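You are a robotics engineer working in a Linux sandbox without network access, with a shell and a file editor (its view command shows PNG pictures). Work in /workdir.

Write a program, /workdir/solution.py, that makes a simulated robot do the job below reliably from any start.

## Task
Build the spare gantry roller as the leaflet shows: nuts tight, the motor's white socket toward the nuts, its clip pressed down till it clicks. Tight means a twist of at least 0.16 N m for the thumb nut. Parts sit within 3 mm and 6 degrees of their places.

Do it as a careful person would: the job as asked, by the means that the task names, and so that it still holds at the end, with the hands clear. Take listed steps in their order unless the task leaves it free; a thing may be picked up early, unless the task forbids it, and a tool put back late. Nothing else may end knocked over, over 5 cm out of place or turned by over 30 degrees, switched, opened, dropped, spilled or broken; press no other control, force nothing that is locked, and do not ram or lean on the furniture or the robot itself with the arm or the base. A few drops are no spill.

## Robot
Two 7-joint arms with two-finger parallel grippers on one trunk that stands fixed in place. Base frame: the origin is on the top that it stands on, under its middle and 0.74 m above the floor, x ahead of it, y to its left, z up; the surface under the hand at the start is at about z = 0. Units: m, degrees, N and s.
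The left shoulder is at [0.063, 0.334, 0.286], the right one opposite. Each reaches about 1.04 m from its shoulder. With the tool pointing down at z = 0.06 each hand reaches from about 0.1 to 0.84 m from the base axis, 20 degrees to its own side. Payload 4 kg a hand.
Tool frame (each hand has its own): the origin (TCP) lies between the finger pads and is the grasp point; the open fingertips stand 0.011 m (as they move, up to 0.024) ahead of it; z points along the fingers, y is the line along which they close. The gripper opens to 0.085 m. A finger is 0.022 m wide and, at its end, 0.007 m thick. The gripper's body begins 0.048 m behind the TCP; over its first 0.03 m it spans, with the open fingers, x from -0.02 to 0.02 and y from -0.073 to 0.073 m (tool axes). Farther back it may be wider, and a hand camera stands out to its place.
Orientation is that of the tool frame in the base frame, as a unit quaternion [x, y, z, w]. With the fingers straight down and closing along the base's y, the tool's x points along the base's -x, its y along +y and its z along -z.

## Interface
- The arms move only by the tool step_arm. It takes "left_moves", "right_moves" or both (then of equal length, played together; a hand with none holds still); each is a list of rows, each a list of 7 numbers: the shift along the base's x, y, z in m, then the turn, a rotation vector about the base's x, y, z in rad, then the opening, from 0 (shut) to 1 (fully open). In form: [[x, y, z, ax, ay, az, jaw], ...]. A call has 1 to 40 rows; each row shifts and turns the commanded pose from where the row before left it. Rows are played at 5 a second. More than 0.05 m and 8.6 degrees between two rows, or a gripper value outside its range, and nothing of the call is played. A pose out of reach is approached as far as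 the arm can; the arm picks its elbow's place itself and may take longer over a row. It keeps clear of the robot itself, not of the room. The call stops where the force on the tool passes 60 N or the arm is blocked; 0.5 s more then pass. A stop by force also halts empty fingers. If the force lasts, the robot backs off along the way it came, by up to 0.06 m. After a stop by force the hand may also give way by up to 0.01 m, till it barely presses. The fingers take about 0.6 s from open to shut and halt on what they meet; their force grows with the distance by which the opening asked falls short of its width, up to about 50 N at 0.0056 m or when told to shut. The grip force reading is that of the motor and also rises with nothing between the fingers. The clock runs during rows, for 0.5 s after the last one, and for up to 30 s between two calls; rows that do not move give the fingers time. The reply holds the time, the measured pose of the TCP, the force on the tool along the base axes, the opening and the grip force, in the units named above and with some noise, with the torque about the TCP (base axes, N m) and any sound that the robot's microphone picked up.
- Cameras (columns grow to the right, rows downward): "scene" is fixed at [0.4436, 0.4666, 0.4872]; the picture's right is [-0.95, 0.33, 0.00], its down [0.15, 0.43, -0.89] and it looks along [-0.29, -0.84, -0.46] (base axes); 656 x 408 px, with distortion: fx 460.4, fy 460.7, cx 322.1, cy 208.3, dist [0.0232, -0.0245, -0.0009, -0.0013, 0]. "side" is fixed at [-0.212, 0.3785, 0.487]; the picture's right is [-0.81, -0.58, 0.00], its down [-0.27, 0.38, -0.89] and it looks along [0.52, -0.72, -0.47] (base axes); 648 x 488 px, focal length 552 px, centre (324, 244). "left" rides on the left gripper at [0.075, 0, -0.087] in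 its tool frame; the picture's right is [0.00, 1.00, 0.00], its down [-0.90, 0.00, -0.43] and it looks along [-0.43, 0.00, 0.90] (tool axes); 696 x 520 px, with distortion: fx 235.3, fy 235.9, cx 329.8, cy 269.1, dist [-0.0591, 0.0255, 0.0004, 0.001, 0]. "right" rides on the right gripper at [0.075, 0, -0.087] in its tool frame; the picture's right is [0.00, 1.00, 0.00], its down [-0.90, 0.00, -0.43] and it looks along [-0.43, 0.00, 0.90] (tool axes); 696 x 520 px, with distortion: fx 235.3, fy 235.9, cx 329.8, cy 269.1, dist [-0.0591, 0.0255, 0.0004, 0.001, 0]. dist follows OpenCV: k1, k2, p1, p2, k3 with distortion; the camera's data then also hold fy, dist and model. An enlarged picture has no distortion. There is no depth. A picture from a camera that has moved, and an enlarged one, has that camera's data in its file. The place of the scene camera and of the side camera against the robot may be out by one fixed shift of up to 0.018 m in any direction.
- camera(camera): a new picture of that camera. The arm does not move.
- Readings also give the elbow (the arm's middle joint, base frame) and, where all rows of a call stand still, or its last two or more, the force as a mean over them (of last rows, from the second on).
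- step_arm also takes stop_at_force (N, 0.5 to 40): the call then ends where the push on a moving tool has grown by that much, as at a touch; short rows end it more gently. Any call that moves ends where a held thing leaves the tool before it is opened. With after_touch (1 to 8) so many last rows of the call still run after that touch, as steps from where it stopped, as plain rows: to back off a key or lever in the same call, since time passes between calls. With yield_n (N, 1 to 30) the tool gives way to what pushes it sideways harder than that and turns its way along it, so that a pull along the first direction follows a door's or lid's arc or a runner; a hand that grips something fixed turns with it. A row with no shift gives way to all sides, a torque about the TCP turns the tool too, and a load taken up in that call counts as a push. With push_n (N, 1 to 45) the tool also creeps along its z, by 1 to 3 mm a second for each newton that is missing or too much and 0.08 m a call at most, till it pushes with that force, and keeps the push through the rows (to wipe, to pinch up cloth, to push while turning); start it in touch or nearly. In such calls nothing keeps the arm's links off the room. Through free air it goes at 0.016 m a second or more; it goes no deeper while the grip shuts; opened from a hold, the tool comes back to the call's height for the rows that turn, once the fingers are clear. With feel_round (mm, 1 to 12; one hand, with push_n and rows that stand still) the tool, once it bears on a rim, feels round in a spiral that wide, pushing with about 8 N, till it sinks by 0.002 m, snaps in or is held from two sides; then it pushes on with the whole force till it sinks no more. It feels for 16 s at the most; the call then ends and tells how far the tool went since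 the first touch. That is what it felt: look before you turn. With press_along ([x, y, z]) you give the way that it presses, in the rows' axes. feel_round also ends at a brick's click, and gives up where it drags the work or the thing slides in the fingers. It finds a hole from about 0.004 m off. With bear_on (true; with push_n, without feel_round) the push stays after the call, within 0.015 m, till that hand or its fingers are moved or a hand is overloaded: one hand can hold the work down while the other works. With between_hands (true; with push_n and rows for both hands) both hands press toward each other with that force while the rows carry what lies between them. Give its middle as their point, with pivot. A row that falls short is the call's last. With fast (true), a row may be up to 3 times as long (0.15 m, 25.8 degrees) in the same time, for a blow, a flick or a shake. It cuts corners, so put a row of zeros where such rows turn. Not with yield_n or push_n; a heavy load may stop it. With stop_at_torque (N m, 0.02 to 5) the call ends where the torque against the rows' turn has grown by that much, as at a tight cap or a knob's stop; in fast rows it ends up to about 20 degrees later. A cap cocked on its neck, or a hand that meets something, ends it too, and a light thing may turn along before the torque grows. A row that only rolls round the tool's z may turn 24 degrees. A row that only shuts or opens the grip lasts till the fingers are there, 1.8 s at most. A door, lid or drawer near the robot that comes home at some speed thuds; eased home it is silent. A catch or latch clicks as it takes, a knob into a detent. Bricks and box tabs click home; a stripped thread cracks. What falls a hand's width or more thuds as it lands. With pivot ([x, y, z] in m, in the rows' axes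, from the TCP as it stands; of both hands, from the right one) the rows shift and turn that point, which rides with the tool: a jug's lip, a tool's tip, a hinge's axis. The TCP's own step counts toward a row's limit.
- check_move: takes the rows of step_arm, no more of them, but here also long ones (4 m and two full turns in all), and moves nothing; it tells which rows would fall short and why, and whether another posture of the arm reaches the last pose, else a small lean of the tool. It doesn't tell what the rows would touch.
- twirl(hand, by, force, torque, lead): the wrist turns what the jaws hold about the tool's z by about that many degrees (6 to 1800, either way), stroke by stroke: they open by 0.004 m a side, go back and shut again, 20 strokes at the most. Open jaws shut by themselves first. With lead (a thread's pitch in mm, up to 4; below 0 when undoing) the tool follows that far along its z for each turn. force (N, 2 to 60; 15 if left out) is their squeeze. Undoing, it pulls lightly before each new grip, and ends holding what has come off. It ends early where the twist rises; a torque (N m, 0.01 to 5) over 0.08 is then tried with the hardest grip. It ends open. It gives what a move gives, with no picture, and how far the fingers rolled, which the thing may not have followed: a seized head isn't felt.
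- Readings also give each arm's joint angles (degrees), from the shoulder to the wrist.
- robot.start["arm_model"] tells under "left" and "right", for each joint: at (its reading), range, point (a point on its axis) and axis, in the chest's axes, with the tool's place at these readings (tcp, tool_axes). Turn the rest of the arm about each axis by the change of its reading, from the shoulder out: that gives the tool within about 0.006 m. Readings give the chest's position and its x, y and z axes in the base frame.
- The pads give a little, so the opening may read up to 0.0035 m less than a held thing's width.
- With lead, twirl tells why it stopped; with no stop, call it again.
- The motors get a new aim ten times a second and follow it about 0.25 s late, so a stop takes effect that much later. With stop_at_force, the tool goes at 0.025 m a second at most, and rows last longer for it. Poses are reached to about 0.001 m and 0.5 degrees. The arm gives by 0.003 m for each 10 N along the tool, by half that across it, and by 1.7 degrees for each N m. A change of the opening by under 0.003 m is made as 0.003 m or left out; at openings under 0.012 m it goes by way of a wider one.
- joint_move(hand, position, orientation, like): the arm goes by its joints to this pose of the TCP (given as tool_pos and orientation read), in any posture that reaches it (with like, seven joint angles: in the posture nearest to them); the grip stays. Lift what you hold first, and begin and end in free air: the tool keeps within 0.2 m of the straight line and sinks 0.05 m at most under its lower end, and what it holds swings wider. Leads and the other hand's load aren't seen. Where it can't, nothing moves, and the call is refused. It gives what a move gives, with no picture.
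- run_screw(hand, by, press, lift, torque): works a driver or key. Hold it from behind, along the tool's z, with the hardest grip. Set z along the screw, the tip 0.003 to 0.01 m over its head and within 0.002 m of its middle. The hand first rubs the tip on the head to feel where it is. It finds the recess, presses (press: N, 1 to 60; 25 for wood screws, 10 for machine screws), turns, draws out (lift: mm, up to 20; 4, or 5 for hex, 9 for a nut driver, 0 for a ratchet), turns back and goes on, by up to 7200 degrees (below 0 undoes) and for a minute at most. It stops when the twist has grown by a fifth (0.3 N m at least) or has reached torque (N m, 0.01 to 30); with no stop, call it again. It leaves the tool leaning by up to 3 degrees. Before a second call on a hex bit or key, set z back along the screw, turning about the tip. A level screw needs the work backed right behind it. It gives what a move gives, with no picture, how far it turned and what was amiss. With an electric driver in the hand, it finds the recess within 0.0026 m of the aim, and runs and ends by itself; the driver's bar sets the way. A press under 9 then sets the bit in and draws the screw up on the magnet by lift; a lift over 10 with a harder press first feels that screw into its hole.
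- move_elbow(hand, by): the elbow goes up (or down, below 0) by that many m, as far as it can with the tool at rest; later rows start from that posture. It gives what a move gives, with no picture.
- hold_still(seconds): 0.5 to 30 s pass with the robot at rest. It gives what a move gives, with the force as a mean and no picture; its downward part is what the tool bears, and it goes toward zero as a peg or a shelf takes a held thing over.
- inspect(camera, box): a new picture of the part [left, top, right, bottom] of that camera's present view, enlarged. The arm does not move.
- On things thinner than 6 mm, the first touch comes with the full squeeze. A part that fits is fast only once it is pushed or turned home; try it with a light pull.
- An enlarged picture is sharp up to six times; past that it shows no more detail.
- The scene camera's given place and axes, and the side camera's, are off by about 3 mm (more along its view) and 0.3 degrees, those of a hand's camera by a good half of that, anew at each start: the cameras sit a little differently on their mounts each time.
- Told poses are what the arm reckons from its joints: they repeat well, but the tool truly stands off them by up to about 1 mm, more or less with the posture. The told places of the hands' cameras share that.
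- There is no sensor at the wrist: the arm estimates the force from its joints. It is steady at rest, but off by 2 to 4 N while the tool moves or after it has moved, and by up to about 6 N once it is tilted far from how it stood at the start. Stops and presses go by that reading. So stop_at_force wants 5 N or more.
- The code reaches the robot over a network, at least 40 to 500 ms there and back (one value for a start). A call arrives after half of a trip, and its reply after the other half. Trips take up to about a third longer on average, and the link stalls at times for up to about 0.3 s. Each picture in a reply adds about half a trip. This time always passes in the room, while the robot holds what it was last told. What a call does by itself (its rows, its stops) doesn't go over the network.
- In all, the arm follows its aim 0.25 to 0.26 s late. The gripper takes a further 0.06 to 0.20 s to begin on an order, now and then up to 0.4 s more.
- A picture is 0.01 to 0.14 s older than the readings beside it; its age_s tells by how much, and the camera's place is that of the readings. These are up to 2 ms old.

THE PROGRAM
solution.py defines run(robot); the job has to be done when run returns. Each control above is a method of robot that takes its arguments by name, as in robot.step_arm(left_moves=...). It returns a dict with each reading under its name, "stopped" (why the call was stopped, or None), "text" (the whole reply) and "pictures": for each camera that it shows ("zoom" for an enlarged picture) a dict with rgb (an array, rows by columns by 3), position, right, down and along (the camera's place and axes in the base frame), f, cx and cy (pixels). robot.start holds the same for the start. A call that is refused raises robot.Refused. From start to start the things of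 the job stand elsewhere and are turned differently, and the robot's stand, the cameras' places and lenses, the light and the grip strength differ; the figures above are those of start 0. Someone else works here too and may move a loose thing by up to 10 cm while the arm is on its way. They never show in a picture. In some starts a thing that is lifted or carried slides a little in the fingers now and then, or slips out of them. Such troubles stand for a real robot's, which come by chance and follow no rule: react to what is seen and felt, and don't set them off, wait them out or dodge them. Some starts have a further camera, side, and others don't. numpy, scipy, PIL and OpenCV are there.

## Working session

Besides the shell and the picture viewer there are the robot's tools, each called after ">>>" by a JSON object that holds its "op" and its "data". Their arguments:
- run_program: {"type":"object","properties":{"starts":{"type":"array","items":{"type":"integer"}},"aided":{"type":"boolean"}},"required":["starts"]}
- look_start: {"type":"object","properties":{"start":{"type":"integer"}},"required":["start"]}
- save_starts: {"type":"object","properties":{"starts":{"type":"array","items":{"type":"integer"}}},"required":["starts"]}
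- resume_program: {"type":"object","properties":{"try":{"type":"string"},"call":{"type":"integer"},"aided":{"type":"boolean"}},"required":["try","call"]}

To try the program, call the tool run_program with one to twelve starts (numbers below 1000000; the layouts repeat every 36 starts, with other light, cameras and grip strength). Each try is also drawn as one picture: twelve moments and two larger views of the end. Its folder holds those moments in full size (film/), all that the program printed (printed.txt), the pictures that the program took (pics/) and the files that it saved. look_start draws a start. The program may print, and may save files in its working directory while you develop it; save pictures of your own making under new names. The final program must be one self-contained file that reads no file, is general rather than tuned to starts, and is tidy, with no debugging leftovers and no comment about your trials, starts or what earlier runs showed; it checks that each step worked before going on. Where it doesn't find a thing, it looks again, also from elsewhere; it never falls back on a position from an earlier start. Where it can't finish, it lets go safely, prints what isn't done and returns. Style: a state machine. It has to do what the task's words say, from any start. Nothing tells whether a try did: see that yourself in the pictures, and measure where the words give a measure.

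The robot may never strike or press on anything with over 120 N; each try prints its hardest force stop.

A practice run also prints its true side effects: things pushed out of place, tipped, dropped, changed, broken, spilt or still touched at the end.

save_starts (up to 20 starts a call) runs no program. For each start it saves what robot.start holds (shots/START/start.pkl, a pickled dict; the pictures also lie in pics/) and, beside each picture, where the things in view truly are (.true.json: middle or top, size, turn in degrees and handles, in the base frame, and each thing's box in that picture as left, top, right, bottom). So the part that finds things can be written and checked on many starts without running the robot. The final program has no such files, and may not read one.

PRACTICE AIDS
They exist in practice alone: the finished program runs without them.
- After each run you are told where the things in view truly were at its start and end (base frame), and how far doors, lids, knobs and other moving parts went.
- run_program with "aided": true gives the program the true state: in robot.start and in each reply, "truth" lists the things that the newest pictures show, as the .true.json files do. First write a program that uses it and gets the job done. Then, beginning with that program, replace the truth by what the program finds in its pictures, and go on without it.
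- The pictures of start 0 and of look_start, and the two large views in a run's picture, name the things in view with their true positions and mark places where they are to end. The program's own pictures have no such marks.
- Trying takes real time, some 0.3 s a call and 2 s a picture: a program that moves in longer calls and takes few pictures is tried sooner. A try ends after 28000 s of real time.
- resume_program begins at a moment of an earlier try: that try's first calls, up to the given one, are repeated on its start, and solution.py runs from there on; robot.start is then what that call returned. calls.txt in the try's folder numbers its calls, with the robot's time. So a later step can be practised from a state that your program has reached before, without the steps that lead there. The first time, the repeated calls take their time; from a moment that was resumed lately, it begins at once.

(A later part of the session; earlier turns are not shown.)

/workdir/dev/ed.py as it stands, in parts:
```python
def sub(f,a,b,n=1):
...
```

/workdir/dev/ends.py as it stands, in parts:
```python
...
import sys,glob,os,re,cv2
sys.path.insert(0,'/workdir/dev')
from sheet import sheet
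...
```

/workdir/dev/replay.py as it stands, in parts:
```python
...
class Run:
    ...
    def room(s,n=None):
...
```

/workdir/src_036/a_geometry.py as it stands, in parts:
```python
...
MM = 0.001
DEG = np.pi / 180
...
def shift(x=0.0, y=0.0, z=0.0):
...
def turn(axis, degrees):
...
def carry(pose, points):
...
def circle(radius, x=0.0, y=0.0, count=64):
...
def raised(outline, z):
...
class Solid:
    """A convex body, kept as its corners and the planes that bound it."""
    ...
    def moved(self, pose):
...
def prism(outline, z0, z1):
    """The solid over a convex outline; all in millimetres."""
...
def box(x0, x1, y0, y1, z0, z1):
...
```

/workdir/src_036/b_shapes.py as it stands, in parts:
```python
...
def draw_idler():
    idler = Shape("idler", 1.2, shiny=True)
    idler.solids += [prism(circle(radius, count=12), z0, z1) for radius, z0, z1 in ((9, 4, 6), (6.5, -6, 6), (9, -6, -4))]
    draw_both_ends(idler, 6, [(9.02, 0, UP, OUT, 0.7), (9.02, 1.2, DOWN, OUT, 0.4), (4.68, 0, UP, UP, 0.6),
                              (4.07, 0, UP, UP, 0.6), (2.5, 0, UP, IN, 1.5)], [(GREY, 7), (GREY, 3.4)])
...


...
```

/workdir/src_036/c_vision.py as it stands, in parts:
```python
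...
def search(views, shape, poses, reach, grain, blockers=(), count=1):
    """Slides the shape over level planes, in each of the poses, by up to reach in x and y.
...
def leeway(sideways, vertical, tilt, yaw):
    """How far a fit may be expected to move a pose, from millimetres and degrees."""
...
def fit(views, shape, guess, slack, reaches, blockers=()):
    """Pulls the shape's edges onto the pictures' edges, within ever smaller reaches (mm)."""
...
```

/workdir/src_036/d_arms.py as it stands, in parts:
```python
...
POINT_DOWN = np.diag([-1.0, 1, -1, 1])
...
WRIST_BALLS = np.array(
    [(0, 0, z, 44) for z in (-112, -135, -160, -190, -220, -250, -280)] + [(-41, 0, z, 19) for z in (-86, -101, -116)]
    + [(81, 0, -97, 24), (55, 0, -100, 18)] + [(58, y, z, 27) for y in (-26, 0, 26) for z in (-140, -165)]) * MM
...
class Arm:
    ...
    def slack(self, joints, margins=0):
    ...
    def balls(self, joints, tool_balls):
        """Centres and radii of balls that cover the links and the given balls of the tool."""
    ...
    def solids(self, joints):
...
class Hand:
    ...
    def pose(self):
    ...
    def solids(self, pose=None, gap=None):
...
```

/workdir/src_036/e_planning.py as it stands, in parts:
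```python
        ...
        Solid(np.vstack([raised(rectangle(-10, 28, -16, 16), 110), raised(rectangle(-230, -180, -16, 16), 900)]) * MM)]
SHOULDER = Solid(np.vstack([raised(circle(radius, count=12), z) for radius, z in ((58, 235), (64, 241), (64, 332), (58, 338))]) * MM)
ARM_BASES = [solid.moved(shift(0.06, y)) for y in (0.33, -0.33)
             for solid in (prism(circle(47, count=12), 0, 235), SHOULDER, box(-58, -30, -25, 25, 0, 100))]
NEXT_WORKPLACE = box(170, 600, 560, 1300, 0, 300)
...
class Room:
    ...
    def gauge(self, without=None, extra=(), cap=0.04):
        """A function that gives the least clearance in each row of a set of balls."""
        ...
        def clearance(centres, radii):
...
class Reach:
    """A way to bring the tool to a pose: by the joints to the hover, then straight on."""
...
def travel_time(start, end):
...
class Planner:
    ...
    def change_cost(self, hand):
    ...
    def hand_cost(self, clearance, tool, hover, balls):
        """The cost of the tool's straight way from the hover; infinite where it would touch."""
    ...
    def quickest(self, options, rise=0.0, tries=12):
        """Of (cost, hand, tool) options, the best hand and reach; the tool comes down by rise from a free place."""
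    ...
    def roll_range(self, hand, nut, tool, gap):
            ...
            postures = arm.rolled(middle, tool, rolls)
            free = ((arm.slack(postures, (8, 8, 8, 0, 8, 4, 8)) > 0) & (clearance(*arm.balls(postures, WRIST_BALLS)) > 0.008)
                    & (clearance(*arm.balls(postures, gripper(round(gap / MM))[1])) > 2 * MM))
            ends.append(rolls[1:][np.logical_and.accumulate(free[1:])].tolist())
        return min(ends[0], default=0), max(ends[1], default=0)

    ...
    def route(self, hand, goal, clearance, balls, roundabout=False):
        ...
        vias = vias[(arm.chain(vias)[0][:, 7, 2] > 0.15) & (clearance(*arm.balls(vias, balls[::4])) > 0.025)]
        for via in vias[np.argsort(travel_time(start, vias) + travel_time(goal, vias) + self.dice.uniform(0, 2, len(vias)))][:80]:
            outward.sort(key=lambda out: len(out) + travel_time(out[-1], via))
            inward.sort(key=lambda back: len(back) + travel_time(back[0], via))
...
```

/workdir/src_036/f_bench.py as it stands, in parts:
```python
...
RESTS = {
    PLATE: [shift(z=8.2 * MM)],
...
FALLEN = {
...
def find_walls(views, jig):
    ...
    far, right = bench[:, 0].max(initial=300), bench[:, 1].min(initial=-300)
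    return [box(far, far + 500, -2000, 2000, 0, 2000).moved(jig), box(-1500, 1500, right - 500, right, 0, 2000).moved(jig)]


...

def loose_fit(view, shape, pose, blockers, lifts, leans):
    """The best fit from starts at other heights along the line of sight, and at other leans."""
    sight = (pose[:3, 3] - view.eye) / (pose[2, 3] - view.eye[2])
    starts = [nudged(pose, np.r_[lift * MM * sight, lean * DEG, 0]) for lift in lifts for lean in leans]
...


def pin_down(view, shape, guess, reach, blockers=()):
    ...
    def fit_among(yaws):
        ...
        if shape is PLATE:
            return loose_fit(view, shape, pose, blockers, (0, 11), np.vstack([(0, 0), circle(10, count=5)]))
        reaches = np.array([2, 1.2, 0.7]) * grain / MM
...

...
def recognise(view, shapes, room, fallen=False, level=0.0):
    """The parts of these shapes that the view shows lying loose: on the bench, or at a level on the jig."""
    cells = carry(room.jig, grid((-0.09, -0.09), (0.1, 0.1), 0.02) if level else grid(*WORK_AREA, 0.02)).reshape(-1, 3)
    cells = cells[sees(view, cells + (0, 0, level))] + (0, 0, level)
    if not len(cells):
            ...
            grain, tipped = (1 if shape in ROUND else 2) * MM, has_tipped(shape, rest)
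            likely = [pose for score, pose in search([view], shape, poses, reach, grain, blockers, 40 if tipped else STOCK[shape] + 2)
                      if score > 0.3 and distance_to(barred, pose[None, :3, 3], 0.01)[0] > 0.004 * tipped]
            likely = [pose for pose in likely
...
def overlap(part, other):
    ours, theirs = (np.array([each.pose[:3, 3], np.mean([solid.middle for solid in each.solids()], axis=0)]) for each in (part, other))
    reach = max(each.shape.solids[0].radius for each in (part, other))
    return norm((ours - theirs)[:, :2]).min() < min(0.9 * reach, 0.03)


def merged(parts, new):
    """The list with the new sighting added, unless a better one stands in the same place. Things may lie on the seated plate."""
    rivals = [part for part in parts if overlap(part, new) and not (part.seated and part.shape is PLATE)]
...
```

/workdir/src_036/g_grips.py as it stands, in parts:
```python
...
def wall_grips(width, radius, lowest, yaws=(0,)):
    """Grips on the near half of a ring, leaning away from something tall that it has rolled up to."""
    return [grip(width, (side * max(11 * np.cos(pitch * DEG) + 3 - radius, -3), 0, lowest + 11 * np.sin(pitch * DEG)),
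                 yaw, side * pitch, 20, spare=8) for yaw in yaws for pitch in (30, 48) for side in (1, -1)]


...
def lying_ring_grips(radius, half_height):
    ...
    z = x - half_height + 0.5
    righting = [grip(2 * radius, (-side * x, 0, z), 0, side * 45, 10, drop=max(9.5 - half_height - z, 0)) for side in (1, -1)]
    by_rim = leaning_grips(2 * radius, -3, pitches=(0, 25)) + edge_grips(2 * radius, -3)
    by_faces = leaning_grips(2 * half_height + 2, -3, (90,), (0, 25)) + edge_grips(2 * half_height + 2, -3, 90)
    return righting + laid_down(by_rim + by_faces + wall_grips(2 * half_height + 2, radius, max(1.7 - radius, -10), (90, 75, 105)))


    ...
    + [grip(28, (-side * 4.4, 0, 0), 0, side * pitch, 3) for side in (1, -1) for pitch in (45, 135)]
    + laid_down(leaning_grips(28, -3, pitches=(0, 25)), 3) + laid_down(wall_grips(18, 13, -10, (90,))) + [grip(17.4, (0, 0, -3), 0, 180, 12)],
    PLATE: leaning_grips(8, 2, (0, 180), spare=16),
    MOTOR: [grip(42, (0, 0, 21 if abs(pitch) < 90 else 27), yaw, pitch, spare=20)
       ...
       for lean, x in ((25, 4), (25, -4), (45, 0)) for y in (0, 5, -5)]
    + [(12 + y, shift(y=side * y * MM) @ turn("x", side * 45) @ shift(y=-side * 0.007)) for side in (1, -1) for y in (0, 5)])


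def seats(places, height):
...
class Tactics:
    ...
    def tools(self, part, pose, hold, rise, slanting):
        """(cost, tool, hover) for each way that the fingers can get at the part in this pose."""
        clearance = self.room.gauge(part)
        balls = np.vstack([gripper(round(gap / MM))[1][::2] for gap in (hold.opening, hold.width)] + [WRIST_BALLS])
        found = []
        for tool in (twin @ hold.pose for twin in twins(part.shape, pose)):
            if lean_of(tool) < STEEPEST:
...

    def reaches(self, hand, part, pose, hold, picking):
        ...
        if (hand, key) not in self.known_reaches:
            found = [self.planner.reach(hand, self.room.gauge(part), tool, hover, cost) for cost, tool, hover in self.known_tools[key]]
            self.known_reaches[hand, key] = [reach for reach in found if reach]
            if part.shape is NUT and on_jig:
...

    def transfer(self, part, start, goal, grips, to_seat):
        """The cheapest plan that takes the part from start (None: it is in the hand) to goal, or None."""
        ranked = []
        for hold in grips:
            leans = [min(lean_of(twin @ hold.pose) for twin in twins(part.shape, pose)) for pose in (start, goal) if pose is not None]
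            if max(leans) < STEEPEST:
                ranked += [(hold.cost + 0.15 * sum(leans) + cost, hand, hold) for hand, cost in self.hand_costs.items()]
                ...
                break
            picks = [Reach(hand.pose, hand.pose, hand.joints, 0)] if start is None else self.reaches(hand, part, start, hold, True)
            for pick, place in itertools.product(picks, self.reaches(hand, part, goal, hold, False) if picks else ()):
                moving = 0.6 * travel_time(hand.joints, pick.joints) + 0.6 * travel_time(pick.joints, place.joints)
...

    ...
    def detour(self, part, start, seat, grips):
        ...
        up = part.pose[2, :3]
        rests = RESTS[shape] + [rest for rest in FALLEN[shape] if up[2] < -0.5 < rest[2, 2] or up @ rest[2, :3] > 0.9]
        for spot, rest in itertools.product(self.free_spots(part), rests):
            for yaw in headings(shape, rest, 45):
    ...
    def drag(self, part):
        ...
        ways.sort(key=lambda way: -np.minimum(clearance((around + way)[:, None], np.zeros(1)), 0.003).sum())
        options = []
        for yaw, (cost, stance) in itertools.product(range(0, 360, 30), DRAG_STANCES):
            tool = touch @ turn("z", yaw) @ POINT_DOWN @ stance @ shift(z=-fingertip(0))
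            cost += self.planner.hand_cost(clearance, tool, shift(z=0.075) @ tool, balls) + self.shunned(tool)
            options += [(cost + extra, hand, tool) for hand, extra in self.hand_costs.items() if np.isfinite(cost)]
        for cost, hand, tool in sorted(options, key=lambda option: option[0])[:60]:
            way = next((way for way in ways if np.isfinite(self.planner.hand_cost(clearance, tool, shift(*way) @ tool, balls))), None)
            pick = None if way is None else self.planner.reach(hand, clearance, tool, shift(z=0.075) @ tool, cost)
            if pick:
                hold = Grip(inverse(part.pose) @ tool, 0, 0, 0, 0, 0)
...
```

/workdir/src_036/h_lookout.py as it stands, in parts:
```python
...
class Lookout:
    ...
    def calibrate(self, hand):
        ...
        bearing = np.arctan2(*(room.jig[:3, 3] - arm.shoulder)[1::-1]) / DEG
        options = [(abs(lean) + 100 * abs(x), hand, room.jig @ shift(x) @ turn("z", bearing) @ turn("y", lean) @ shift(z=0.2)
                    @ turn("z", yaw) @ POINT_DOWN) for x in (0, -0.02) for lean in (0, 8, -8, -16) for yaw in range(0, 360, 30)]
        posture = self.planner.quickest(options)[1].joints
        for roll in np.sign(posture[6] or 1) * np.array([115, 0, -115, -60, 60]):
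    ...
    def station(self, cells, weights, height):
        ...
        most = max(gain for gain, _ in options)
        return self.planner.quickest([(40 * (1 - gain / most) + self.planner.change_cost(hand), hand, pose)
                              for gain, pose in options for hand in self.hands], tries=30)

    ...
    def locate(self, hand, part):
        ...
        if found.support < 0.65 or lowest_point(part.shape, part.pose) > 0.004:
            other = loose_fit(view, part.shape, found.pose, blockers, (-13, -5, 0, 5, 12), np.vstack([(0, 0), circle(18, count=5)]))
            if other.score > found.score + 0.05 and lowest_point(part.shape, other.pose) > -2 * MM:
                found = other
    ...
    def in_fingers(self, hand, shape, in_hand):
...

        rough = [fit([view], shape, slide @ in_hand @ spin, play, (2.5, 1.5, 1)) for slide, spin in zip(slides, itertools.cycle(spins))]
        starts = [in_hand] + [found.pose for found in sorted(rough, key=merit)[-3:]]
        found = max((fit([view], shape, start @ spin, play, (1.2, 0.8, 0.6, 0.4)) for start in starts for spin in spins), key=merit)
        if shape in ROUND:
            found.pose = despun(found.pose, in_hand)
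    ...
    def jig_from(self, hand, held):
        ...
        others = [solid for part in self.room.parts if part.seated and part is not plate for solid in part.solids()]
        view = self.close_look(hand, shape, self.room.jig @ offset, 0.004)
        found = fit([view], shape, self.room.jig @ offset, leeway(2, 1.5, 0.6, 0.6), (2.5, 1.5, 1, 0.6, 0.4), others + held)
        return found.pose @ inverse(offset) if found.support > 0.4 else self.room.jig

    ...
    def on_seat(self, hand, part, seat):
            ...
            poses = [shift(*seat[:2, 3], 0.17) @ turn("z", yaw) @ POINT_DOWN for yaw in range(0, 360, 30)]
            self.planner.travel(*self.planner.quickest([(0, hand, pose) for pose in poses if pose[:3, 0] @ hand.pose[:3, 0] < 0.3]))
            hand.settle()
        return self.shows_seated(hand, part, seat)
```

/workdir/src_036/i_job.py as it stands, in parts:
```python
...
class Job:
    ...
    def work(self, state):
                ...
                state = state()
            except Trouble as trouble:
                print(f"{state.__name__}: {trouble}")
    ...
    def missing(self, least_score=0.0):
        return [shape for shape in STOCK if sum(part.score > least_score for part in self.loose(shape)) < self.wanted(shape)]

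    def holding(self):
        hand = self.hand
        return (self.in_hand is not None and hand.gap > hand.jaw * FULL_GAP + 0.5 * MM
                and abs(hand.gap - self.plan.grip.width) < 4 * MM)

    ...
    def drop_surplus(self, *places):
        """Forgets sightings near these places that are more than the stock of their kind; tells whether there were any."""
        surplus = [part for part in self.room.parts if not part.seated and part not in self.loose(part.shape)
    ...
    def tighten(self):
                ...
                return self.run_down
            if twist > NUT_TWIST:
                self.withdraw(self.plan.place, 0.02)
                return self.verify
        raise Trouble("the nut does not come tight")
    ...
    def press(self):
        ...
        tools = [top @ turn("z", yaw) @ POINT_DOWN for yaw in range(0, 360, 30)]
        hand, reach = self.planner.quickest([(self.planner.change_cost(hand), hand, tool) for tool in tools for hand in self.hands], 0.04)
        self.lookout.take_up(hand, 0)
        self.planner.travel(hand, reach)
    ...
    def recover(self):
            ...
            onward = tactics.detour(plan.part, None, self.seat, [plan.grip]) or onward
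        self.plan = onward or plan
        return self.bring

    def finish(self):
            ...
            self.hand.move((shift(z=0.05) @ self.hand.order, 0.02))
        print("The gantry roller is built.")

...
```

```bash
cd /workdir; sed -n 176,181p src/b_shapes.py; sed -n 190,194p src/b_shapes.py; sed -n 234,238p src/b_shapes.py; cat > /tmp/e.py <<'E'
import sys; sys.path.insert(0,'/workdir/dev')
from ed import *
# behaviour
sub(I,"        self.plan = onward or plan\n","        self.plan = replace(onward, pick=plan.pick) if onward else plan\n")
sub(I,"            except Trouble as trouble:","            except (Trouble, ValueError) as trouble:")
sub(I,'''        hand = self.hand
        with contextlib.suppress(Trouble):
            if self.holding():''','''        hand = self.hand
        with contextlib.suppress(Trouble, ValueError):
            if self.holding():''')
sub(I,"            if twist > NUT_TWIST:\n","            if twist > NUT_TWIST:\n                print(f\"A nut stands fast at a twist of {twist:.2f} N m.\")\n")
sub(I,'print("The gantry roller is built.")','print("The clip has clicked; the gantry roller is built.")')
# layout
sub(I,'''        return [shape for shape in STOCK if sum(part.score > least_score for part in self.loose(shape)) < self.wanted(shape)]
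''','''        return [shape for shape in STOCK
                if sum(part.score > least_score for part in self.loose(shape)) < self.wanted(shape)]
''')
sub(I,'"""Forgets sightings near these places that are more than the stock of their kind; tells whether there were any."""','"""Forgets sightings near these places that exceed the stock of their kind; tells whether there were any."""')
sub(I,'''        hand, reach = self.planner.quickest([(self.planner.change_cost(hand), hand, tool) for tool in tools for hand in self.hands], 0.04)
''','''        options = [(self.planner.change_cost(hand), hand, tool) for tool in tools for hand in self.hands]
        hand, reach = self.planner.quickest(options, 0.04)
''')
sub(H,'''        options = [(abs(lean) + 100 * abs(x), hand, room.jig @ shift(x) @ turn("z", bearing) @ turn("y", lean) @ shift(z=0.2)
                    @ turn("z", yaw) @ POINT_DOWN) for x in (0, -0.02) for lean in (0, 8, -8, -16) for yaw in range(0, 360, 30)]
''','''        options = []
        for x, lean, yaw in itertools.product((0, -0.02), (0, 8, -8, -16), range(0, 360, 30)):
            above = room.jig @ shift(x) @ turn("z", bearing) @ turn("y", lean) @ shift(z=0.2)
            options.append((abs(lean) + 100 * abs(x), hand, above @ turn("z", yaw) @ POINT_DOWN))
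''')
sub(H,'''hand, pose)
                              for gain''','''hand, pose)
                                      for gain''')
sub(H,'''            other = loose_fit(view, part.shape, found.pose, blockers, (-13, -5, 0, 5, 12), np.vstack([(0, 0), circle(18, count=5)]))
''','''            other = loose_fit(view, part.shape, found.pose, blockers, (-13, -5, 0, 5, 12), 18)
''')
sub(F,"loose_fit(view, shape, pose, blockers, (0, 11), np.vstack([(0, 0), circle(10, count=5)]))","loose_fit(view, shape, pose, blockers, (0, 11), 10)")
sub(F,'''def loose_fit(view, shape, pose, blockers, lifts, leans):
    """The best fit from starts at other heights along the line of sight, and at other leans."""
''','''def loose_fit(view, shape, pose, blockers, lifts, tilt):
    """The best fit from starts at other heights along the line of sight, level and tilted all ways."""
    leans = np.vstack([(0, 0), circle(tilt, count=5)])
''')
sub(H,'''        rough = [fit([view], shape, slide @ in_hand @ spin, play, (2.5, 1.5, 1)) for slide, spin in zip(slides, itertools.cycle(spins))]
''','''        rough = [fit([view], shape, slide @ in_hand @ spin, play, (2.5, 1.5, 1))
                 for slide, spin in zip(slides, itertools.cycle(spins))]
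''')
sub(H,'''        found = max((fit([view], shape, start @ spin, play, (1.2, 0.8, 0.6, 0.4)) for start in starts for spin in spins), key=merit)
''','''        fine = [fit([view], shape, start @ spin, play, (1.2, 0.8, 0.6, 0.4)) for start in starts for spin in spins]
        found = max(fine, key=merit)
''')
sub(H,'''        view = self.close_look(hand, shape, self.room.jig @ offset, 0.004)
        found = fit([view], shape, self.room.jig @ offset, leeway(2, 1.5, 0.6, 0.6), (2.5, 1.5, 1, 0.6, 0.4), others + held)
''','''        guess = self.room.jig @ offset
        view = self.close_look(hand, shape, guess, 0.004)
        found = fit([view], shape, guess, leeway(2, 1.5, 0.6, 0.6), (2.5, 1.5, 1, 0.6, 0.4), others + held)
''')
sub(H,'''            self.planner.travel(*self.planner.quickest([(0, hand, pose) for pose in poses if pose[:3, 0] @ hand.pose[:3, 0] < 0.3]))
''','''            options = [(0, hand, pose) for pose in poses if pose[:3, 0] @ hand.pose[:3, 0] < 0.3]
            self.planner.travel(*self.planner.quickest(options))
''')
sub(F,'''    return [box(far, far + 500, -2000, 2000, 0, 2000).moved(jig), box(-1500, 1500, right - 500, right, 0, 2000).moved(jig)]
''','''    walls = box(far, far + 500, -2000, 2000, 0, 2000), box(-1500, 1500, right - 500, right, 0, 2000)
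    return [wall.moved(jig) for wall in walls]
''')
sub(F,'''    cells = carry(room.jig, grid((-0.09, -0.09), (0.1, 0.1), 0.02) if level else grid(*WORK_AREA, 0.02)).reshape(-1, 3)
''','''    area = ((-0.09, -0.09), (0.1, 0.1)) if level else WORK_AREA
    cells = carry(room.jig, grid(*area, 0.02)).reshape(-1, 3)
''')
sub(F,'''            likely = [pose for score, pose in search([view], shape, poses, reach, grain, blockers, 40 if tipped else STOCK[shape] + 2)
''','''            hits = search([view], shape, poses, reach, grain, blockers, 40 if tipped else STOCK[shape] + 2)
            likely = [pose for score, pose in hits
''')
sub(F,'''    ours, theirs = (np.array([each.pose[:3, 3], np.mean([solid.middle for solid in each.solids()], axis=0)]) for each in (part, other))
''','''    ours, theirs = (np.array([each.pose[:3, 3], np.mean([solid.middle for solid in each.solids()], axis=0)])
                    for each in (part, other))
''')
sub(F,'''"""The list with the new sighting added, unless a better one stands in the same place. Things may lie on the seated plate."""''','''"""The list with the new sighting, unless a better one has its place. Things may lie on the seated plate."""''')
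sub(E,'''SHOULDER = Solid(np.vstack([raised(circle(radius, count=12), z) for radius, z in ((58, 235), (64, 241), (64, 332), (58, 338))]) * MM)
''','''SHOULDER = Solid(np.vstack([raised(circle(radius, count=12), z)
                            for radius, z in ((58, 235), (64, 241), (64, 332), (58, 338))]) * MM)
''')
sub(E,'''            free = ((arm.slack(postures, (8, 8, 8, 0, 8, 4, 8)) > 0) & (clearance(*arm.balls(postures, WRIST_BALLS)) > 0.008)
''','''            free = ((arm.slack(postures, (8, 8, 8, 0, 8, 4, 8)) > 0)
                    & (clearance(*arm.balls(postures, WRIST_BALLS)) > 0.008)
''')
sub(E,'''        for via in vias[np.argsort(travel_time(start, vias) + travel_time(goal, vias) + self.dice.uniform(0, 2, len(vias)))][:80]:
''','''        costs = travel_time(start, vias) + travel_time(goal, vias) + self.dice.uniform(0, 2, len(vias))
        for via in vias[np.argsort(costs)][:80]:
''')
sub(G,'''    righting = [grip(2 * radius, (-side * x, 0, z), 0, side * 45, 10, drop=max(9.5 - half_height - z, 0)) for side in (1, -1)]
    by_rim = leaning_grips(2 * radius, -3, pitches=(0, 25)) + edge_grips(2 * radius, -3)
    by_faces = leaning_grips(2 * half_height + 2, -3, (90,), (0, 25)) + edge_grips(2 * half_height + 2, -3, 90)
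    return righting + laid_down(by_rim + by_faces + wall_grips(2 * half_height + 2, radius, max(1.7 - radius, -10), (90, 75, 105)))
''','''    drop, thickness = max(9.5 - half_height - z, 0), 2 * half_height + 2
    righting = [grip(2 * radius, (-side * x, 0, z), 0, side * 45, 10, drop=drop) for side in (1, -1)]
    by_rim = leaning_grips(2 * radius, -3, pitches=(0, 25)) + edge_grips(2 * radius, -3)
    by_faces = leaning_grips(thickness, -3, (90,), (0, 25)) + edge_grips(thickness, -3, 90)
    by_half = wall_grips(thickness, radius, max(1.7 - radius, -10), (90, 75, 105))
    return righting + laid_down(by_rim + by_faces + by_half)
''')
sub(G,'''    return [grip(width, (side * max(11 * np.cos(pitch * DEG) + 3 - radius, -3), 0, lowest + 11 * np.sin(pitch * DEG)),
''','''    return [grip(width, (side * max(11 * np.cos(pitch * DEG) + 3 - radius, -3), 0, lowest + 11 * np.sin(pitch * DEG)),
''')
sub(G,'''laid_down(wall_grips(18, 13, -10, (90,))) + [grip(17.4''','''laid_down(wall_grips(18, 13, -10, (90,)))
    + [grip(17.4''')
sub(G,'''    + [(12 + y, shift(y=side * y * MM) @ turn("x", side * 45) @ shift(y=-side * 0.007)) for side in (1, -1) for y in (0, 5)])
''','''    + [(12 + y, shift(y=side * y * MM) @ turn("x", side * 45) @ shift(y=-side * 0.007))
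       for side in (1, -1) for y in (0, 5)])
''')
sub(G,'''            found = [self.planner.reach(hand, self.room.gauge(part), tool, hover, cost) for cost, tool, hover in self.known_tools[key]]
''','''            clearance = self.room.gauge(part)
            found = [self.planner.reach(hand, clearance, tool, hover, cost)
                     for cost, tool, hover in self.known_tools[key]]
''')
sub(G,'''        ranked = []
        for hold in grips:
            leans = [min(lean_of(twin @ hold.pose) for twin in twins(part.shape, pose)) for pose in (start, goal) if pose is not None]
''','''        ranked, ends = [], [goal] if start is None else [start, goal]
        for hold in grips:
            leans = [min(lean_of(twin @ hold.pose) for twin in twins(part.shape, pose)) for pose in ends]
''')
sub(G,'''            picks = [Reach(hand.pose, hand.pose, hand.joints, 0)] if start is None else self.reaches(hand, part, start, hold, True)
''','''            if start is None:
                picks = [Reach(hand.pose, hand.pose, hand.joints, 0)]
            else:
                picks = self.reaches(hand, part, start, hold, True)
''')
sub(G,'''        rests = RESTS[shape] + [rest for rest in FALLEN[shape] if up[2] < -0.5 < rest[2, 2] or up @ rest[2, :3] > 0.9]
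''','''        rests = RESTS[shape] + [rest for rest in FALLEN[shape] if up[2] < -0.5 < rest[2, 2] or up @ rest[2, :3] > 0.9]
''')
sub(G,'''            way = next((way for way in ways if np.isfinite(self.planner.hand_cost(clearance, tool, shift(*way) @ tool, balls))), None)
''','''            way = next((way for way in ways
                        if np.isfinite(self.planner.hand_cost(clearance, tool, shift(*way) @ tool, balls))), None)
''')
sub(B,'''prism(circle(radius, count=12), z0, z1) for radius, z0, z1 in ((9, 4, 6)''','''prism(circle(radius, count=12), z0, z1)
                     for radius, z0, z1 in ((9, 4, 6)''')
E
python /tmp/e.py; awk 'length>120{print FILENAME": "FNR": "$0}' src/*.py
```

```text
def draw_idler():
    idler = Shape("idler", 1.2, shiny=True)
    idler.solids += [prism(circle(radius, count=12), z0, z1) for radius, z0, z1 in ((9, 4, 6), (6.5, -6, 6), (9, -6, -4))]
    draw_both_ends(idler, 6, [(9.02, 0, UP, OUT, 0.7), (9.02, 1.2, DOWN, OUT, 0.4), (4.68, 0, UP, UP, 0.6),
                              (4.07, 0, UP, UP, 0.6), (2.5, 0, UP, IN, 1.5)], [(GREY, 7), (GREY, 3.4)])
    wheel.solids += [prism(circle(radius, count=16), z0, z1)
                     for radius, z0, z1 in ((17, 4.5, 7), (13, -7, 7), (17, -7, -4.5))]
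    draw_both_ends(wheel, 7, [(17, 0.81, BEVEL, OUT, 0.3), (16.35, 0, UP, BEVEL, 0.2), (10.5, 0, UP, UP, 1),
                              (9.25, 0.64, UP, UP, 1), (5.97, 0.47, UP, UP, 0.7)], [(ORANGE, 13), (ORANGE, 15), (DARK, 7.5)])
    for face in raised(circle(1, count=8), 0):
        plate.line((SEAT_X - 9, side * 25.2, 9), (SEAT_X + 9, side * 25.2, 9), (0, 0, 1), crease=0.6)
    plate.solids.append(box(-27, 14.5, -4, 4, -2, 14))
    plate.paint(GREY, [(x, side * y, 0) for side in (1, -1) for x, y in
                       ((-62, 2), (-42, 14), (-25, 28), (-20, 14), (0, 16), (-10, 44), (0, 30), (13, 44), (30, 38))], (0, 0, 1))
    return plate
src/b_shapes.py: 194:                               (9.25, 0.64, UP, UP, 1), (5.97, 0.47, UP, UP, 0.7)], [(ORANGE, 13), (ORANGE, 15), (DARK, 7.5)])
src/b_shapes.py: 238:                        ((-62, 2), (-42, 14), (-25, 28), (-20, 14), (0, 16), (-10, 44), (0, 30), (13, 44), (30, 38))], (0, 0, 1))
src/f_bench.py: 216:                       if (distance_to(barred, raised(pose[None, :2, 3], abs(level - 0.003)), 0.01)[0] < 0) == (level > 0)]
src/g_grips.py: 17:     pose = turn("z", yaw) @ shift(*np.array(tips) * MM) @ turn("y", pitch) @ POINT_DOWN @ shift(z=-fingertip(width * MM))
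src/g_grips.py: 147:                 hovers = [(0, shift(z=rise) @ tool)] + [(2, tool @ shift(z=-rise))] * bool(slanting and lean_of(tool) > 8)
```

```bash
cd /workdir; cat src/b_shapes.py
```

```text
# ---------------------------------------------------------------- drawings of the parts

GREY, BLUE, ORANGE, DARK, WOOD, TABLE = range(6)
UP, DOWN, OUT, IN = (0, 1), (0, -1), (1, 0), (-1, 0)


def mirrors_bench(pose, faces, sights):
    return (2 * (faces * sights).sum(-1, keepdims=True) * faces - sights) @ pose[2, :3] < 0


class Shape:
    """A thing as a camera sees it: edges, coloured patches and convex solids.

    An edge sample lies between two faces. It counts in full where just one of
    them is turned to the camera, by its crease weight where both are, and
    less as it is foreshortened.
    The faces of a shiny thing hardly show where they mirror the bench.
    """

    def __init__(self, name, pitch, shiny=False):
        self.name, self.pitch, self.shiny = name, pitch, shiny
        self.rims = np.zeros((0, 13))
        self.patches = np.zeros((0, 7))
        self.barrels, self.solids = [], []

    def _add(self, points, tangents, face, other_face, crease):
        columns = [np.broadcast_to(c, points.shape) for c in (points * MM, tangents, face, other_face)]
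        self.rims = np.vstack([self.rims, np.c_[np.hstack(columns), np.full(len(points), crease)]])

    def line(self, start, end, face, other_face=None, crease=1.0):
        start, end = np.array(start, float), np.array(end, float)
        count = max(2, int(norm(end - start) / self.pitch))
        points = start + np.outer((np.arange(count) + 0.5) / count, end - start)
        self._add(points, unit(end - start), face, face if other_face is None else other_face, crease)

    def loop(self, outline, z, face, other_face=None, crease=1.0):
        """A closed edge at height z; the faces' normals are (outward, upward) pairs."""
        sides = np.roll(outline, -1, 0) - outline
        walked = np.r_[0, np.cumsum(norm(sides))]
        count = max(10, int(walked[-1] / self.pitch))
        at = (np.arange(count) + 0.5) * walked[-1] / count
        side = np.searchsorted(walked, at) - 1
        along = unit(sides)[side]
        points = outline[side] + along * (at - walked[side])[:, None]
        faces = [raised(along[:, ::-1] * (out, -out), up) for out, up in (face, other_face or face)]
        self._add(raised(points, z), raised(along, 0), *faces, crease)

    def block(self, outline, z0, z1, top=0.5, bottom=0.5, uprights=None):
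        """A prism; top, bottom and uprights are crease weights, None for no such edges."""
        self.solids.append(prism(outline[::max(1, len(outline) // 16)], z0, z1))
        for z, face, crease in ((z1, UP, top), (z0, DOWN, bottom)):
            if crease is not None:
                self.loop(outline, z, face, OUT, crease)
        if uprights is not None:
            outward = raised(unit(np.roll(outline, -1, 0) - outline)[:, ::-1] * (1, -1), 0)
            for corner, before, after in zip(outline, np.roll(outward, 1, 0), outward):
                self.line((*corner, z0), (*corner, z1), before, after, uprights)

    def barrel(self, radius, z0, z1, x=0.0, y=0.0):
        """A cylinder's two flanks, which wander with the viewpoint."""
        heights = np.linspace(z0, z1, max(3, int((z1 - z0) / self.pitch))) * MM
        self.barrels.append((np.array([x, y]) * MM, radius * MM, heights))

    def paint(self, colour, points, face):
        points = np.asarray(points, float) * MM
        self.patches = np.vstack([self.patches, np.c_[points, np.broadcast_to(face, points.shape),
                                                     np.full(len(points), colour)]])

    def placed(self, pose):
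        return [solid.moved(pose) for solid in self.solids]

    def edges(self, pose, eye, blockers=()):
        """Points, tangents and weights of the edges that the eye sees, in the shape's frame."""
        own_eye = carry(inverse(pose), eye)
        sights = unit(own_eye - self.rims[:, :3])
        faces = np.stack([self.rims[:, 6:9], self.rims[:, 9:12]])
        facing = (faces * sights).sum(2) > 0.05
        weights = np.choose(facing.sum(0), [0.0, 1.0, self.rims[:, 12]])
        if self.shiny:
            weights *= np.where((facing & ~mirrors_bench(pose, faces, sights)).any(0), 1, 0.2)
        rows = [np.c_[self.rims[:, :6], weights]]
        for middle, radius, heights in self.barrels:
            offset = own_eye[:2] - middle
            if norm(offset) > 0.15 * norm(own_eye):
                bearing, spread = np.arctan2(offset[1], offset[0]), np.arccos(radius / norm(offset))
                for angle in (bearing - spread, bearing + spread):
                    x, y = middle + radius * np.array([np.cos(angle), np.sin(angle)])
                    rows.append([(x, y, z, 0, 0, 1, 0.4 if self.shiny else 1) for z in heights])
        rows = np.vstack(rows)
        rows[:, 6] *= norm(np.cross(rows[:, 3:6], unit(own_eye - rows[:, :3])))
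        rows = rows[rows[:, 6] > 0]
        rows = rows[self._in_sight(rows[:, :3], pose, eye, blockers)]
        return rows[:, :3], rows[:, 3:6], rows[:, 6]

    def colours(self, pose, eye, blockers=()):
        sights = unit(carry(inverse(pose), eye) - self.patches[:, :3])
        faces = self.patches[:, 3:6]
        rows = self.patches[((faces * sights).sum(1) > 0.3) & ~(self.shiny & mirrors_bench(pose, faces, sights))]
        rows = rows[self._in_sight(rows[:, :3], pose, eye, blockers)]
        return rows[:, :3], rows[:, 6].astype(int)

    def _in_sight(self, points, pose, eye, blockers):
        free = ~hidden(points, carry(inverse(pose), eye), self.solids, 0.9 * MM)
        return free & ~hidden(carry(pose, points), eye, blockers, -0.3 * MM)


BOLTS = ((0, 42), (0, -42), (-51.5, 0))
PINS = ((26.27, 14), (26.27, -14))
BOLT_TIP, PIN_TIP = 65.6, 49.8
SEAT_X, PLATE_TOP, CLIP_TOP = 47.25, 58.1, 52.3


def draw_board(shape):
    """Origin on the bench between the two side bolts, x toward the motor's end."""
    shape.block(rounded(rectangle(-81.7, 86.3, -85, 85), [12.2] * 4), 0, 12, top=0.7, bottom=0.2)
    shape.paint(WOOD, [(x, y, 12) for x in (-65, -35, 0, 35, 70) for y in (-73, 73)], (0, 0, 1))
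    shape.paint(WOOD, [(x, y, 12) for x in (-65, 72) for y in (-47, 47)], (0, 0, 1))
    return shape


def draw_base(shape):
    """The black plate with the bolts and pins, which lies on the board with a little play."""
    corners = [(73.87, -28.14), (73.87, 28.14), (-2.64, 62.34), (-79.08, 0), (-2.64, -62.34)]
    shape.block(rounded(corners, [6.8, 6.8, 18.06, 17.5, 18.06]), 11.6, 14.9, top=0)
    for x, y in BOLTS:
        shape.solids.append(prism(circle(4, x, y, 8), 15, BOLT_TIP))
        shape.loop(circle(3, x, y), BOLT_TIP, UP)
        shape.barrel(4, 48, 63, x, y)
    for x, y in PINS:
        shape.solids += [prism(circle(5, x, y, 8), 15, 30), prism(circle(2.4, x, y, 8), 30, PIN_TIP)]
        shape.barrel(2.4, 42, 48, x, y)
    shape.paint(DARK, [(x, y, 15) for x in (-25, 0, 45, 62) for y in (-20, 0, 20)], (0, 0, 1))
    return shape


def draw_leaflet():
    """Origin in the middle of the lower edge; only the foot's edges and colours are drawn."""
    leaflet = Shape("leaflet", 5)
    slope = np.array([0.5, 0, 0.866])
    ends = np.array([(0, 210, 1), (0, -210, 1)])
    leaflet.line(*ends, (0, 0, 1))
    for end in ends:
        leaflet.line(end, end + 50 * slope, (0, 0, 1))
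    leaflet.solids.append(Solid(np.vstack([ends, ends + 318 * slope, ends + (190, 0, 0)]) * MM))
    leaflet.paint(GREY, [(7, y, 12) for y in np.linspace(-200, 200, 15)], (0, 0, 1))
    leaflet.paint(TABLE, [(-10, y, 0) for y in np.linspace(-200, 200, 11)], (0, 0, 1))
    leaflet.paint(TABLE, [(x, y, 0) for x in (0, 5) for y in (-222, 222)], (0, 0, 1))
    return leaflet


def draw_both_ends(shape, half_height, rims, patches):
    """Rims as (radius, depth, face, other face, crease) and patches as (colour, radius)."""
    for side in (1, -1):
        for radius, depth, face, other, crease in rims:
            shape.loop(circle(radius), side * (half_height - depth),
                       (face[0], side * face[1]), (other[0], side * other[1]), crease)
        for colour, radius in patches:
            shape.paint(colour, raised(circle(radius, count=10), side * half_height), (0, 0, side))


BEVEL, COUNTERSINK = (0.7, 0.7), (-0.7, 0.7)


def draw_spacer():
    spacer = Shape("spacer", 1.2)
    spacer.solids.append(prism(circle(8, count=12), -5, 5))
    draw_both_ends(spacer, 5, [(8.01, 0.73, BEVEL, OUT, 0.4), (7.3, 0, UP, BEVEL, 0.3),
                               (4.83, 0, UP, COUNTERSINK, 0.4), (4.1, 0.73, COUNTERSINK, IN, 0.8)], [(GREY, 6.2)])
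    spacer.barrel(8, -3.5, 3.5)
    for face in raised(circle(1, count=8), 0):
        spacer.paint(GREY, [8 * face], face)
    return spacer


def draw_idler():
    idler = Shape("idler", 1.2, shiny=True)
    idler.solids += [prism(circle(radius, count=12), z0, z1)
                     for radius, z0, z1 in ((9, 4, 6), (6.5, -6, 6), (9, -6, -4))]
    draw_both_ends(idler, 6, [(9.02, 0, UP, OUT, 0.7), (9.02, 1.2, DOWN, OUT, 0.4), (4.68, 0, UP, UP, 0.6),
                              (4.07, 0, UP, UP, 0.6), (2.5, 0, UP, IN, 1.5)], [(GREY, 7), (GREY, 3.4)])
    idler.barrel(6.4, -4, 4)
    for face in raised(circle(1, count=16), 0):
        idler.paint(GREY, [6.4 * face + (0, 0, z) for z in (-3, 0, 3)], face)
    return idler


def draw_wheel():
    wheel = Shape("wheel", 2)
    wheel.solids += [prism(circle(radius, count=16), z0, z1)
                     for radius, z0, z1 in ((17, 4.5, 7), (13, -7, 7), (17, -7, -4.5))]
    draw_both_ends(wheel, 7, [(17, 0.81, BEVEL, OUT, 0.3), (16.35, 0, UP, BEVEL, 0.2), (10.5, 0, UP, UP, 1),
                              (9.25, 0.64, UP, UP, 1), (5.97, 0.47, UP, UP, 0.7)], [(ORANGE, 13), (ORANGE, 15), (DARK, 7.5)])
    for face in raised(circle(1, count=8), 0):
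        wheel.paint(ORANGE, [14 * face], face)
    return wheel


def draw_nut():
    """The knob with its ten lobes is at +z, the narrow boss at -z."""
    nut = Shape("nut", 1.2)
    nut.solids += [prism(circle(14, count=16), -2, 8), prism(circle(8.7, count=12), -9, -2)]
    lobes = circle(13.82 - 0.68 * np.cos(np.arange(120) * np.pi / 6), count=120)
    nut.loop(lobes, 7.5, UP, OUT, 0.1)
    nut.loop(lobes, -1.5, DOWN, OUT, 0.1)
    nut.loop(circle(6.93), 9, UP)
    nut.loop(circle(4.43), 9, UP, COUNTERSINK, 0.7)
    nut.loop(circle(3.72), 8.2, COUNTERSINK, IN, 0.3)
    nut.loop(circle(8.7), -9, DOWN, OUT, 0.4)
    nut.loop(circle(3.5), -9, DOWN, IN)
    nut.barrel(8.7, -8.5, -4)
    nut.paint(ORANGE, raised(circle(5.7, count=10), 9), (0, 0, 1))
    nut.paint(BLUE, raised(circle(10, count=12), 9), (0, 0, 1))
    nut.paint(BLUE, np.vstack([raised(circle(11.5, count=12), -3), raised(circle(6.3, count=8), -9)]), (0, 0, -1))
    for face in raised(circle(1, count=12), 0):
        nut.paint(BLUE, [13.8 * face + (0, 0, 3), 8.7 * face - (0, 0, 6)], face)
    return nut


def draw_plate():
    """Origin on the top face, between the side holes; axes as on the jig."""
    plate = Shape("plate", 3)
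    corners = [(73.45, -27.8), (73.45, 27.8), (-2.7, 61.76), (-78.4, 0), (-2.7, -61.76)]
    plate.block(rounded(corners, [6.7, 6.7, 17.05, 16.8, 17.05]), -8.2, 0, top=0.4, bottom=0.4)
    for x, y in BOLTS:
        plate.loop(circle(4.48, x, y), 0, UP, UP, 1.5)
    plate.loop(circle(11.6, SEAT_X, 0), 0, UP, UP, 0.7)
    plate.loop(rounded(rectangle(SEAT_X - 24.6, SEAT_X + 24.6, -28.55, 28.55), [3] * 4), 9, UP, OUT, 0.6)
    for side in (1, -1):
        near, far = sorted(SEAT_X + side * np.array([21.45, 24.6]))
        plate.solids.append(box(near, far, -28.5, 28.5, -2, 9))
        plate.solids.append(box(SEAT_X - 24.6, SEAT_X + 24.6, *sorted((side * 25.2, side * 28.5)), -2, 9))
        plate.line((SEAT_X + side * 21.45, -20, 9), (SEAT_X + side * 21.45, 20, 9), (0, 0, 1), crease=0.6)
        plate.line((SEAT_X - 9, side * 25.2, 9), (SEAT_X + 9, side * 25.2, 9), (0, 0, 1), crease=0.6)
    plate.solids.append(box(-27, 14.5, -4, 4, -2, 14))
    plate.paint(GREY, [(x, side * y, 0) for side in (1, -1) for x, y in
                       ((-62, 2), (-42, 14), (-25, 28), (-20, 14), (0, 16), (-10, 44), (0, 30), (13, 44), (30, 38))], (0, 0, 1))
    return plate


def draw_motor():
    """Origin in the middle of the front face, z toward the back, the socket on the -x side."""
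    motor = Shape("motor", 2.5)
    motor.block(octagon(21, 3.9), 0, 8.3, top=None, bottom=0.1, uprights=0)
    motor.block(octagon(20.85, 6.2), 8.3, 39, top=None, bottom=None, uprights=0)
    motor.block(octagon(21, 3.9), 39, 47.3, top=0.1, bottom=None, uprights=0)
    motor.solids += [prism(circle(7.9, count=10), -28, 0), box(-26.5, -20, -8, 8, 36.2, 44.8)]
    motor.barrel(7.9, -24, -11)
    for x, y in itertools.product((15.5, -15.5), repeat=2):
        motor.loop(circle(2.9, x, y), 47.8, UP)
    motor.loop(rectangle(5.5, 18.1, -11.6, 11.6), 47.9, UP)
    for y in (-8, 8):
        motor.line((-26.5, y, 37), (-26.5, y, 44), (-1, 0, 0), (0, np.sign(y), 0), 0.4)
        motor.line((-26, y, 44.8), (-21.5, y, 44.8), (0, 0, 1), (0, np.sign(y), 0), 0.4)
    for z, face in ((36.2, -1), (44.8, 1)):
        motor.line((-26.5, -7, z), (-26.5, 7, z), (-1, 0, 0), (0, 0, face), 0.4)
    motor.paint(GREY, [(-24, y, 44.8) for y in (-5, 0, 5)] + [(16, y, 48) for y in (-9, 0, 9)], (0, 0, 1))
    motor.paint(DARK, [(x, y, 48) for x in (-15, -7, 0) for y in (-9, 9)], (0, 0, 1))
    motor.paint(GREY, [(-26.5, y, z) for y in (-7, 0, 7) for z in (36.9, 44.1)], (-1, 0, 0))
    for face, across in zip(raised(circle(1, count=4), 0), raised(np.roll(circle(1, count=4), 1, 0), 0)):
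        motor.paint(DARK, [21 * face + k * across + (0, 0, z) for k in (-12, 12) for z in (5, 24, 43)], face)
        motor.paint(GREY, [7 * face + (0, 0, -14)], face)
    for y in (-8, 8):
        motor.paint(GREY, [(-24, y, z) for z in (38, 40.5, 43)], (0, np.sign(y), 0))
    return motor


def draw_clip():
    """Origin between the tips of the legs, z toward the bridge, y from leg to leg."""
    clip = Shape("clip", 2)
    outer, inner, top, under, half = 24.65, 21.72, CLIP_TOP, 48.7, 9.82
    clip.solids += [box(-half, half, inner, outer, 0, top), box(-half, half, -outer, -inner, 0, top),
                    box(-half, half, -outer, outer, under, top)]
    for x, side in itertools.product((1, -1), repeat=2):
        flank = (x, 0, 0)
        clip.line((x * half, side * outer, 3), (x * half, side * outer, top - 3), flank, (0, side, 0), 0.4)
        clip.line((x * half, side * inner, 3), (x * half, side * inner, under - 3), flank, (0, -side, 0), 0.4)
        clip.line((x * half, side, top), (x * half, side * (outer - 3), top), flank, (0, 0, 1), 0.4)
        clip.line((x * half, 0, under), (x * half, side * 19, under), flank, (0, 0, -1), 0.4)
        clip.paint(BLUE, [(x * half, side * 23.2, z) for z in (6, 18, 30, 42)] + [(x * half, side * 10, 50.2)], flank)
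        clip.paint(BLUE, [(x * 5, side * outer, z) for z in (10, 40)], (0, side, 0))
        clip.paint(BLUE, [(x * 5, side * inner, z) for z in (10, 30)], (0, -side, 0))
        clip.paint(BLUE, [(x * 5, side * y, top) for y in (6, 18)], (0, 0, 1))
        bevel = (0, side * 0.7, 0.7)
        clip.line((x, side * outer, top - 2.2), (x * 9, side * outer, top - 2.2), (0, side, 0), bevel, 0.3)
        clip.line((x, side * (outer - 2.2), top), (x * 9, side * (outer - 2.2), top), (0, 0, 1), bevel, 0.6)
        clip.line((x, side * 23.2, 0), (x * 9, side * 23.2, 0), (0, side, 0.1), (0, -side, 0.1))
    return clip


BOARD, BASE = draw_board(Shape("board", 4)), draw_base(Shape("base", 3))
JIG, LEAFLET = draw_base(draw_board(Shape("jig", 4))), draw_leaflet()
SPACER, IDLER, WHEEL, NUT = draw_spacer(), draw_idler(), draw_wheel(), draw_nut()
PLATE, MOTOR, CLIP = draw_plate(), draw_motor(), draw_clip()
```

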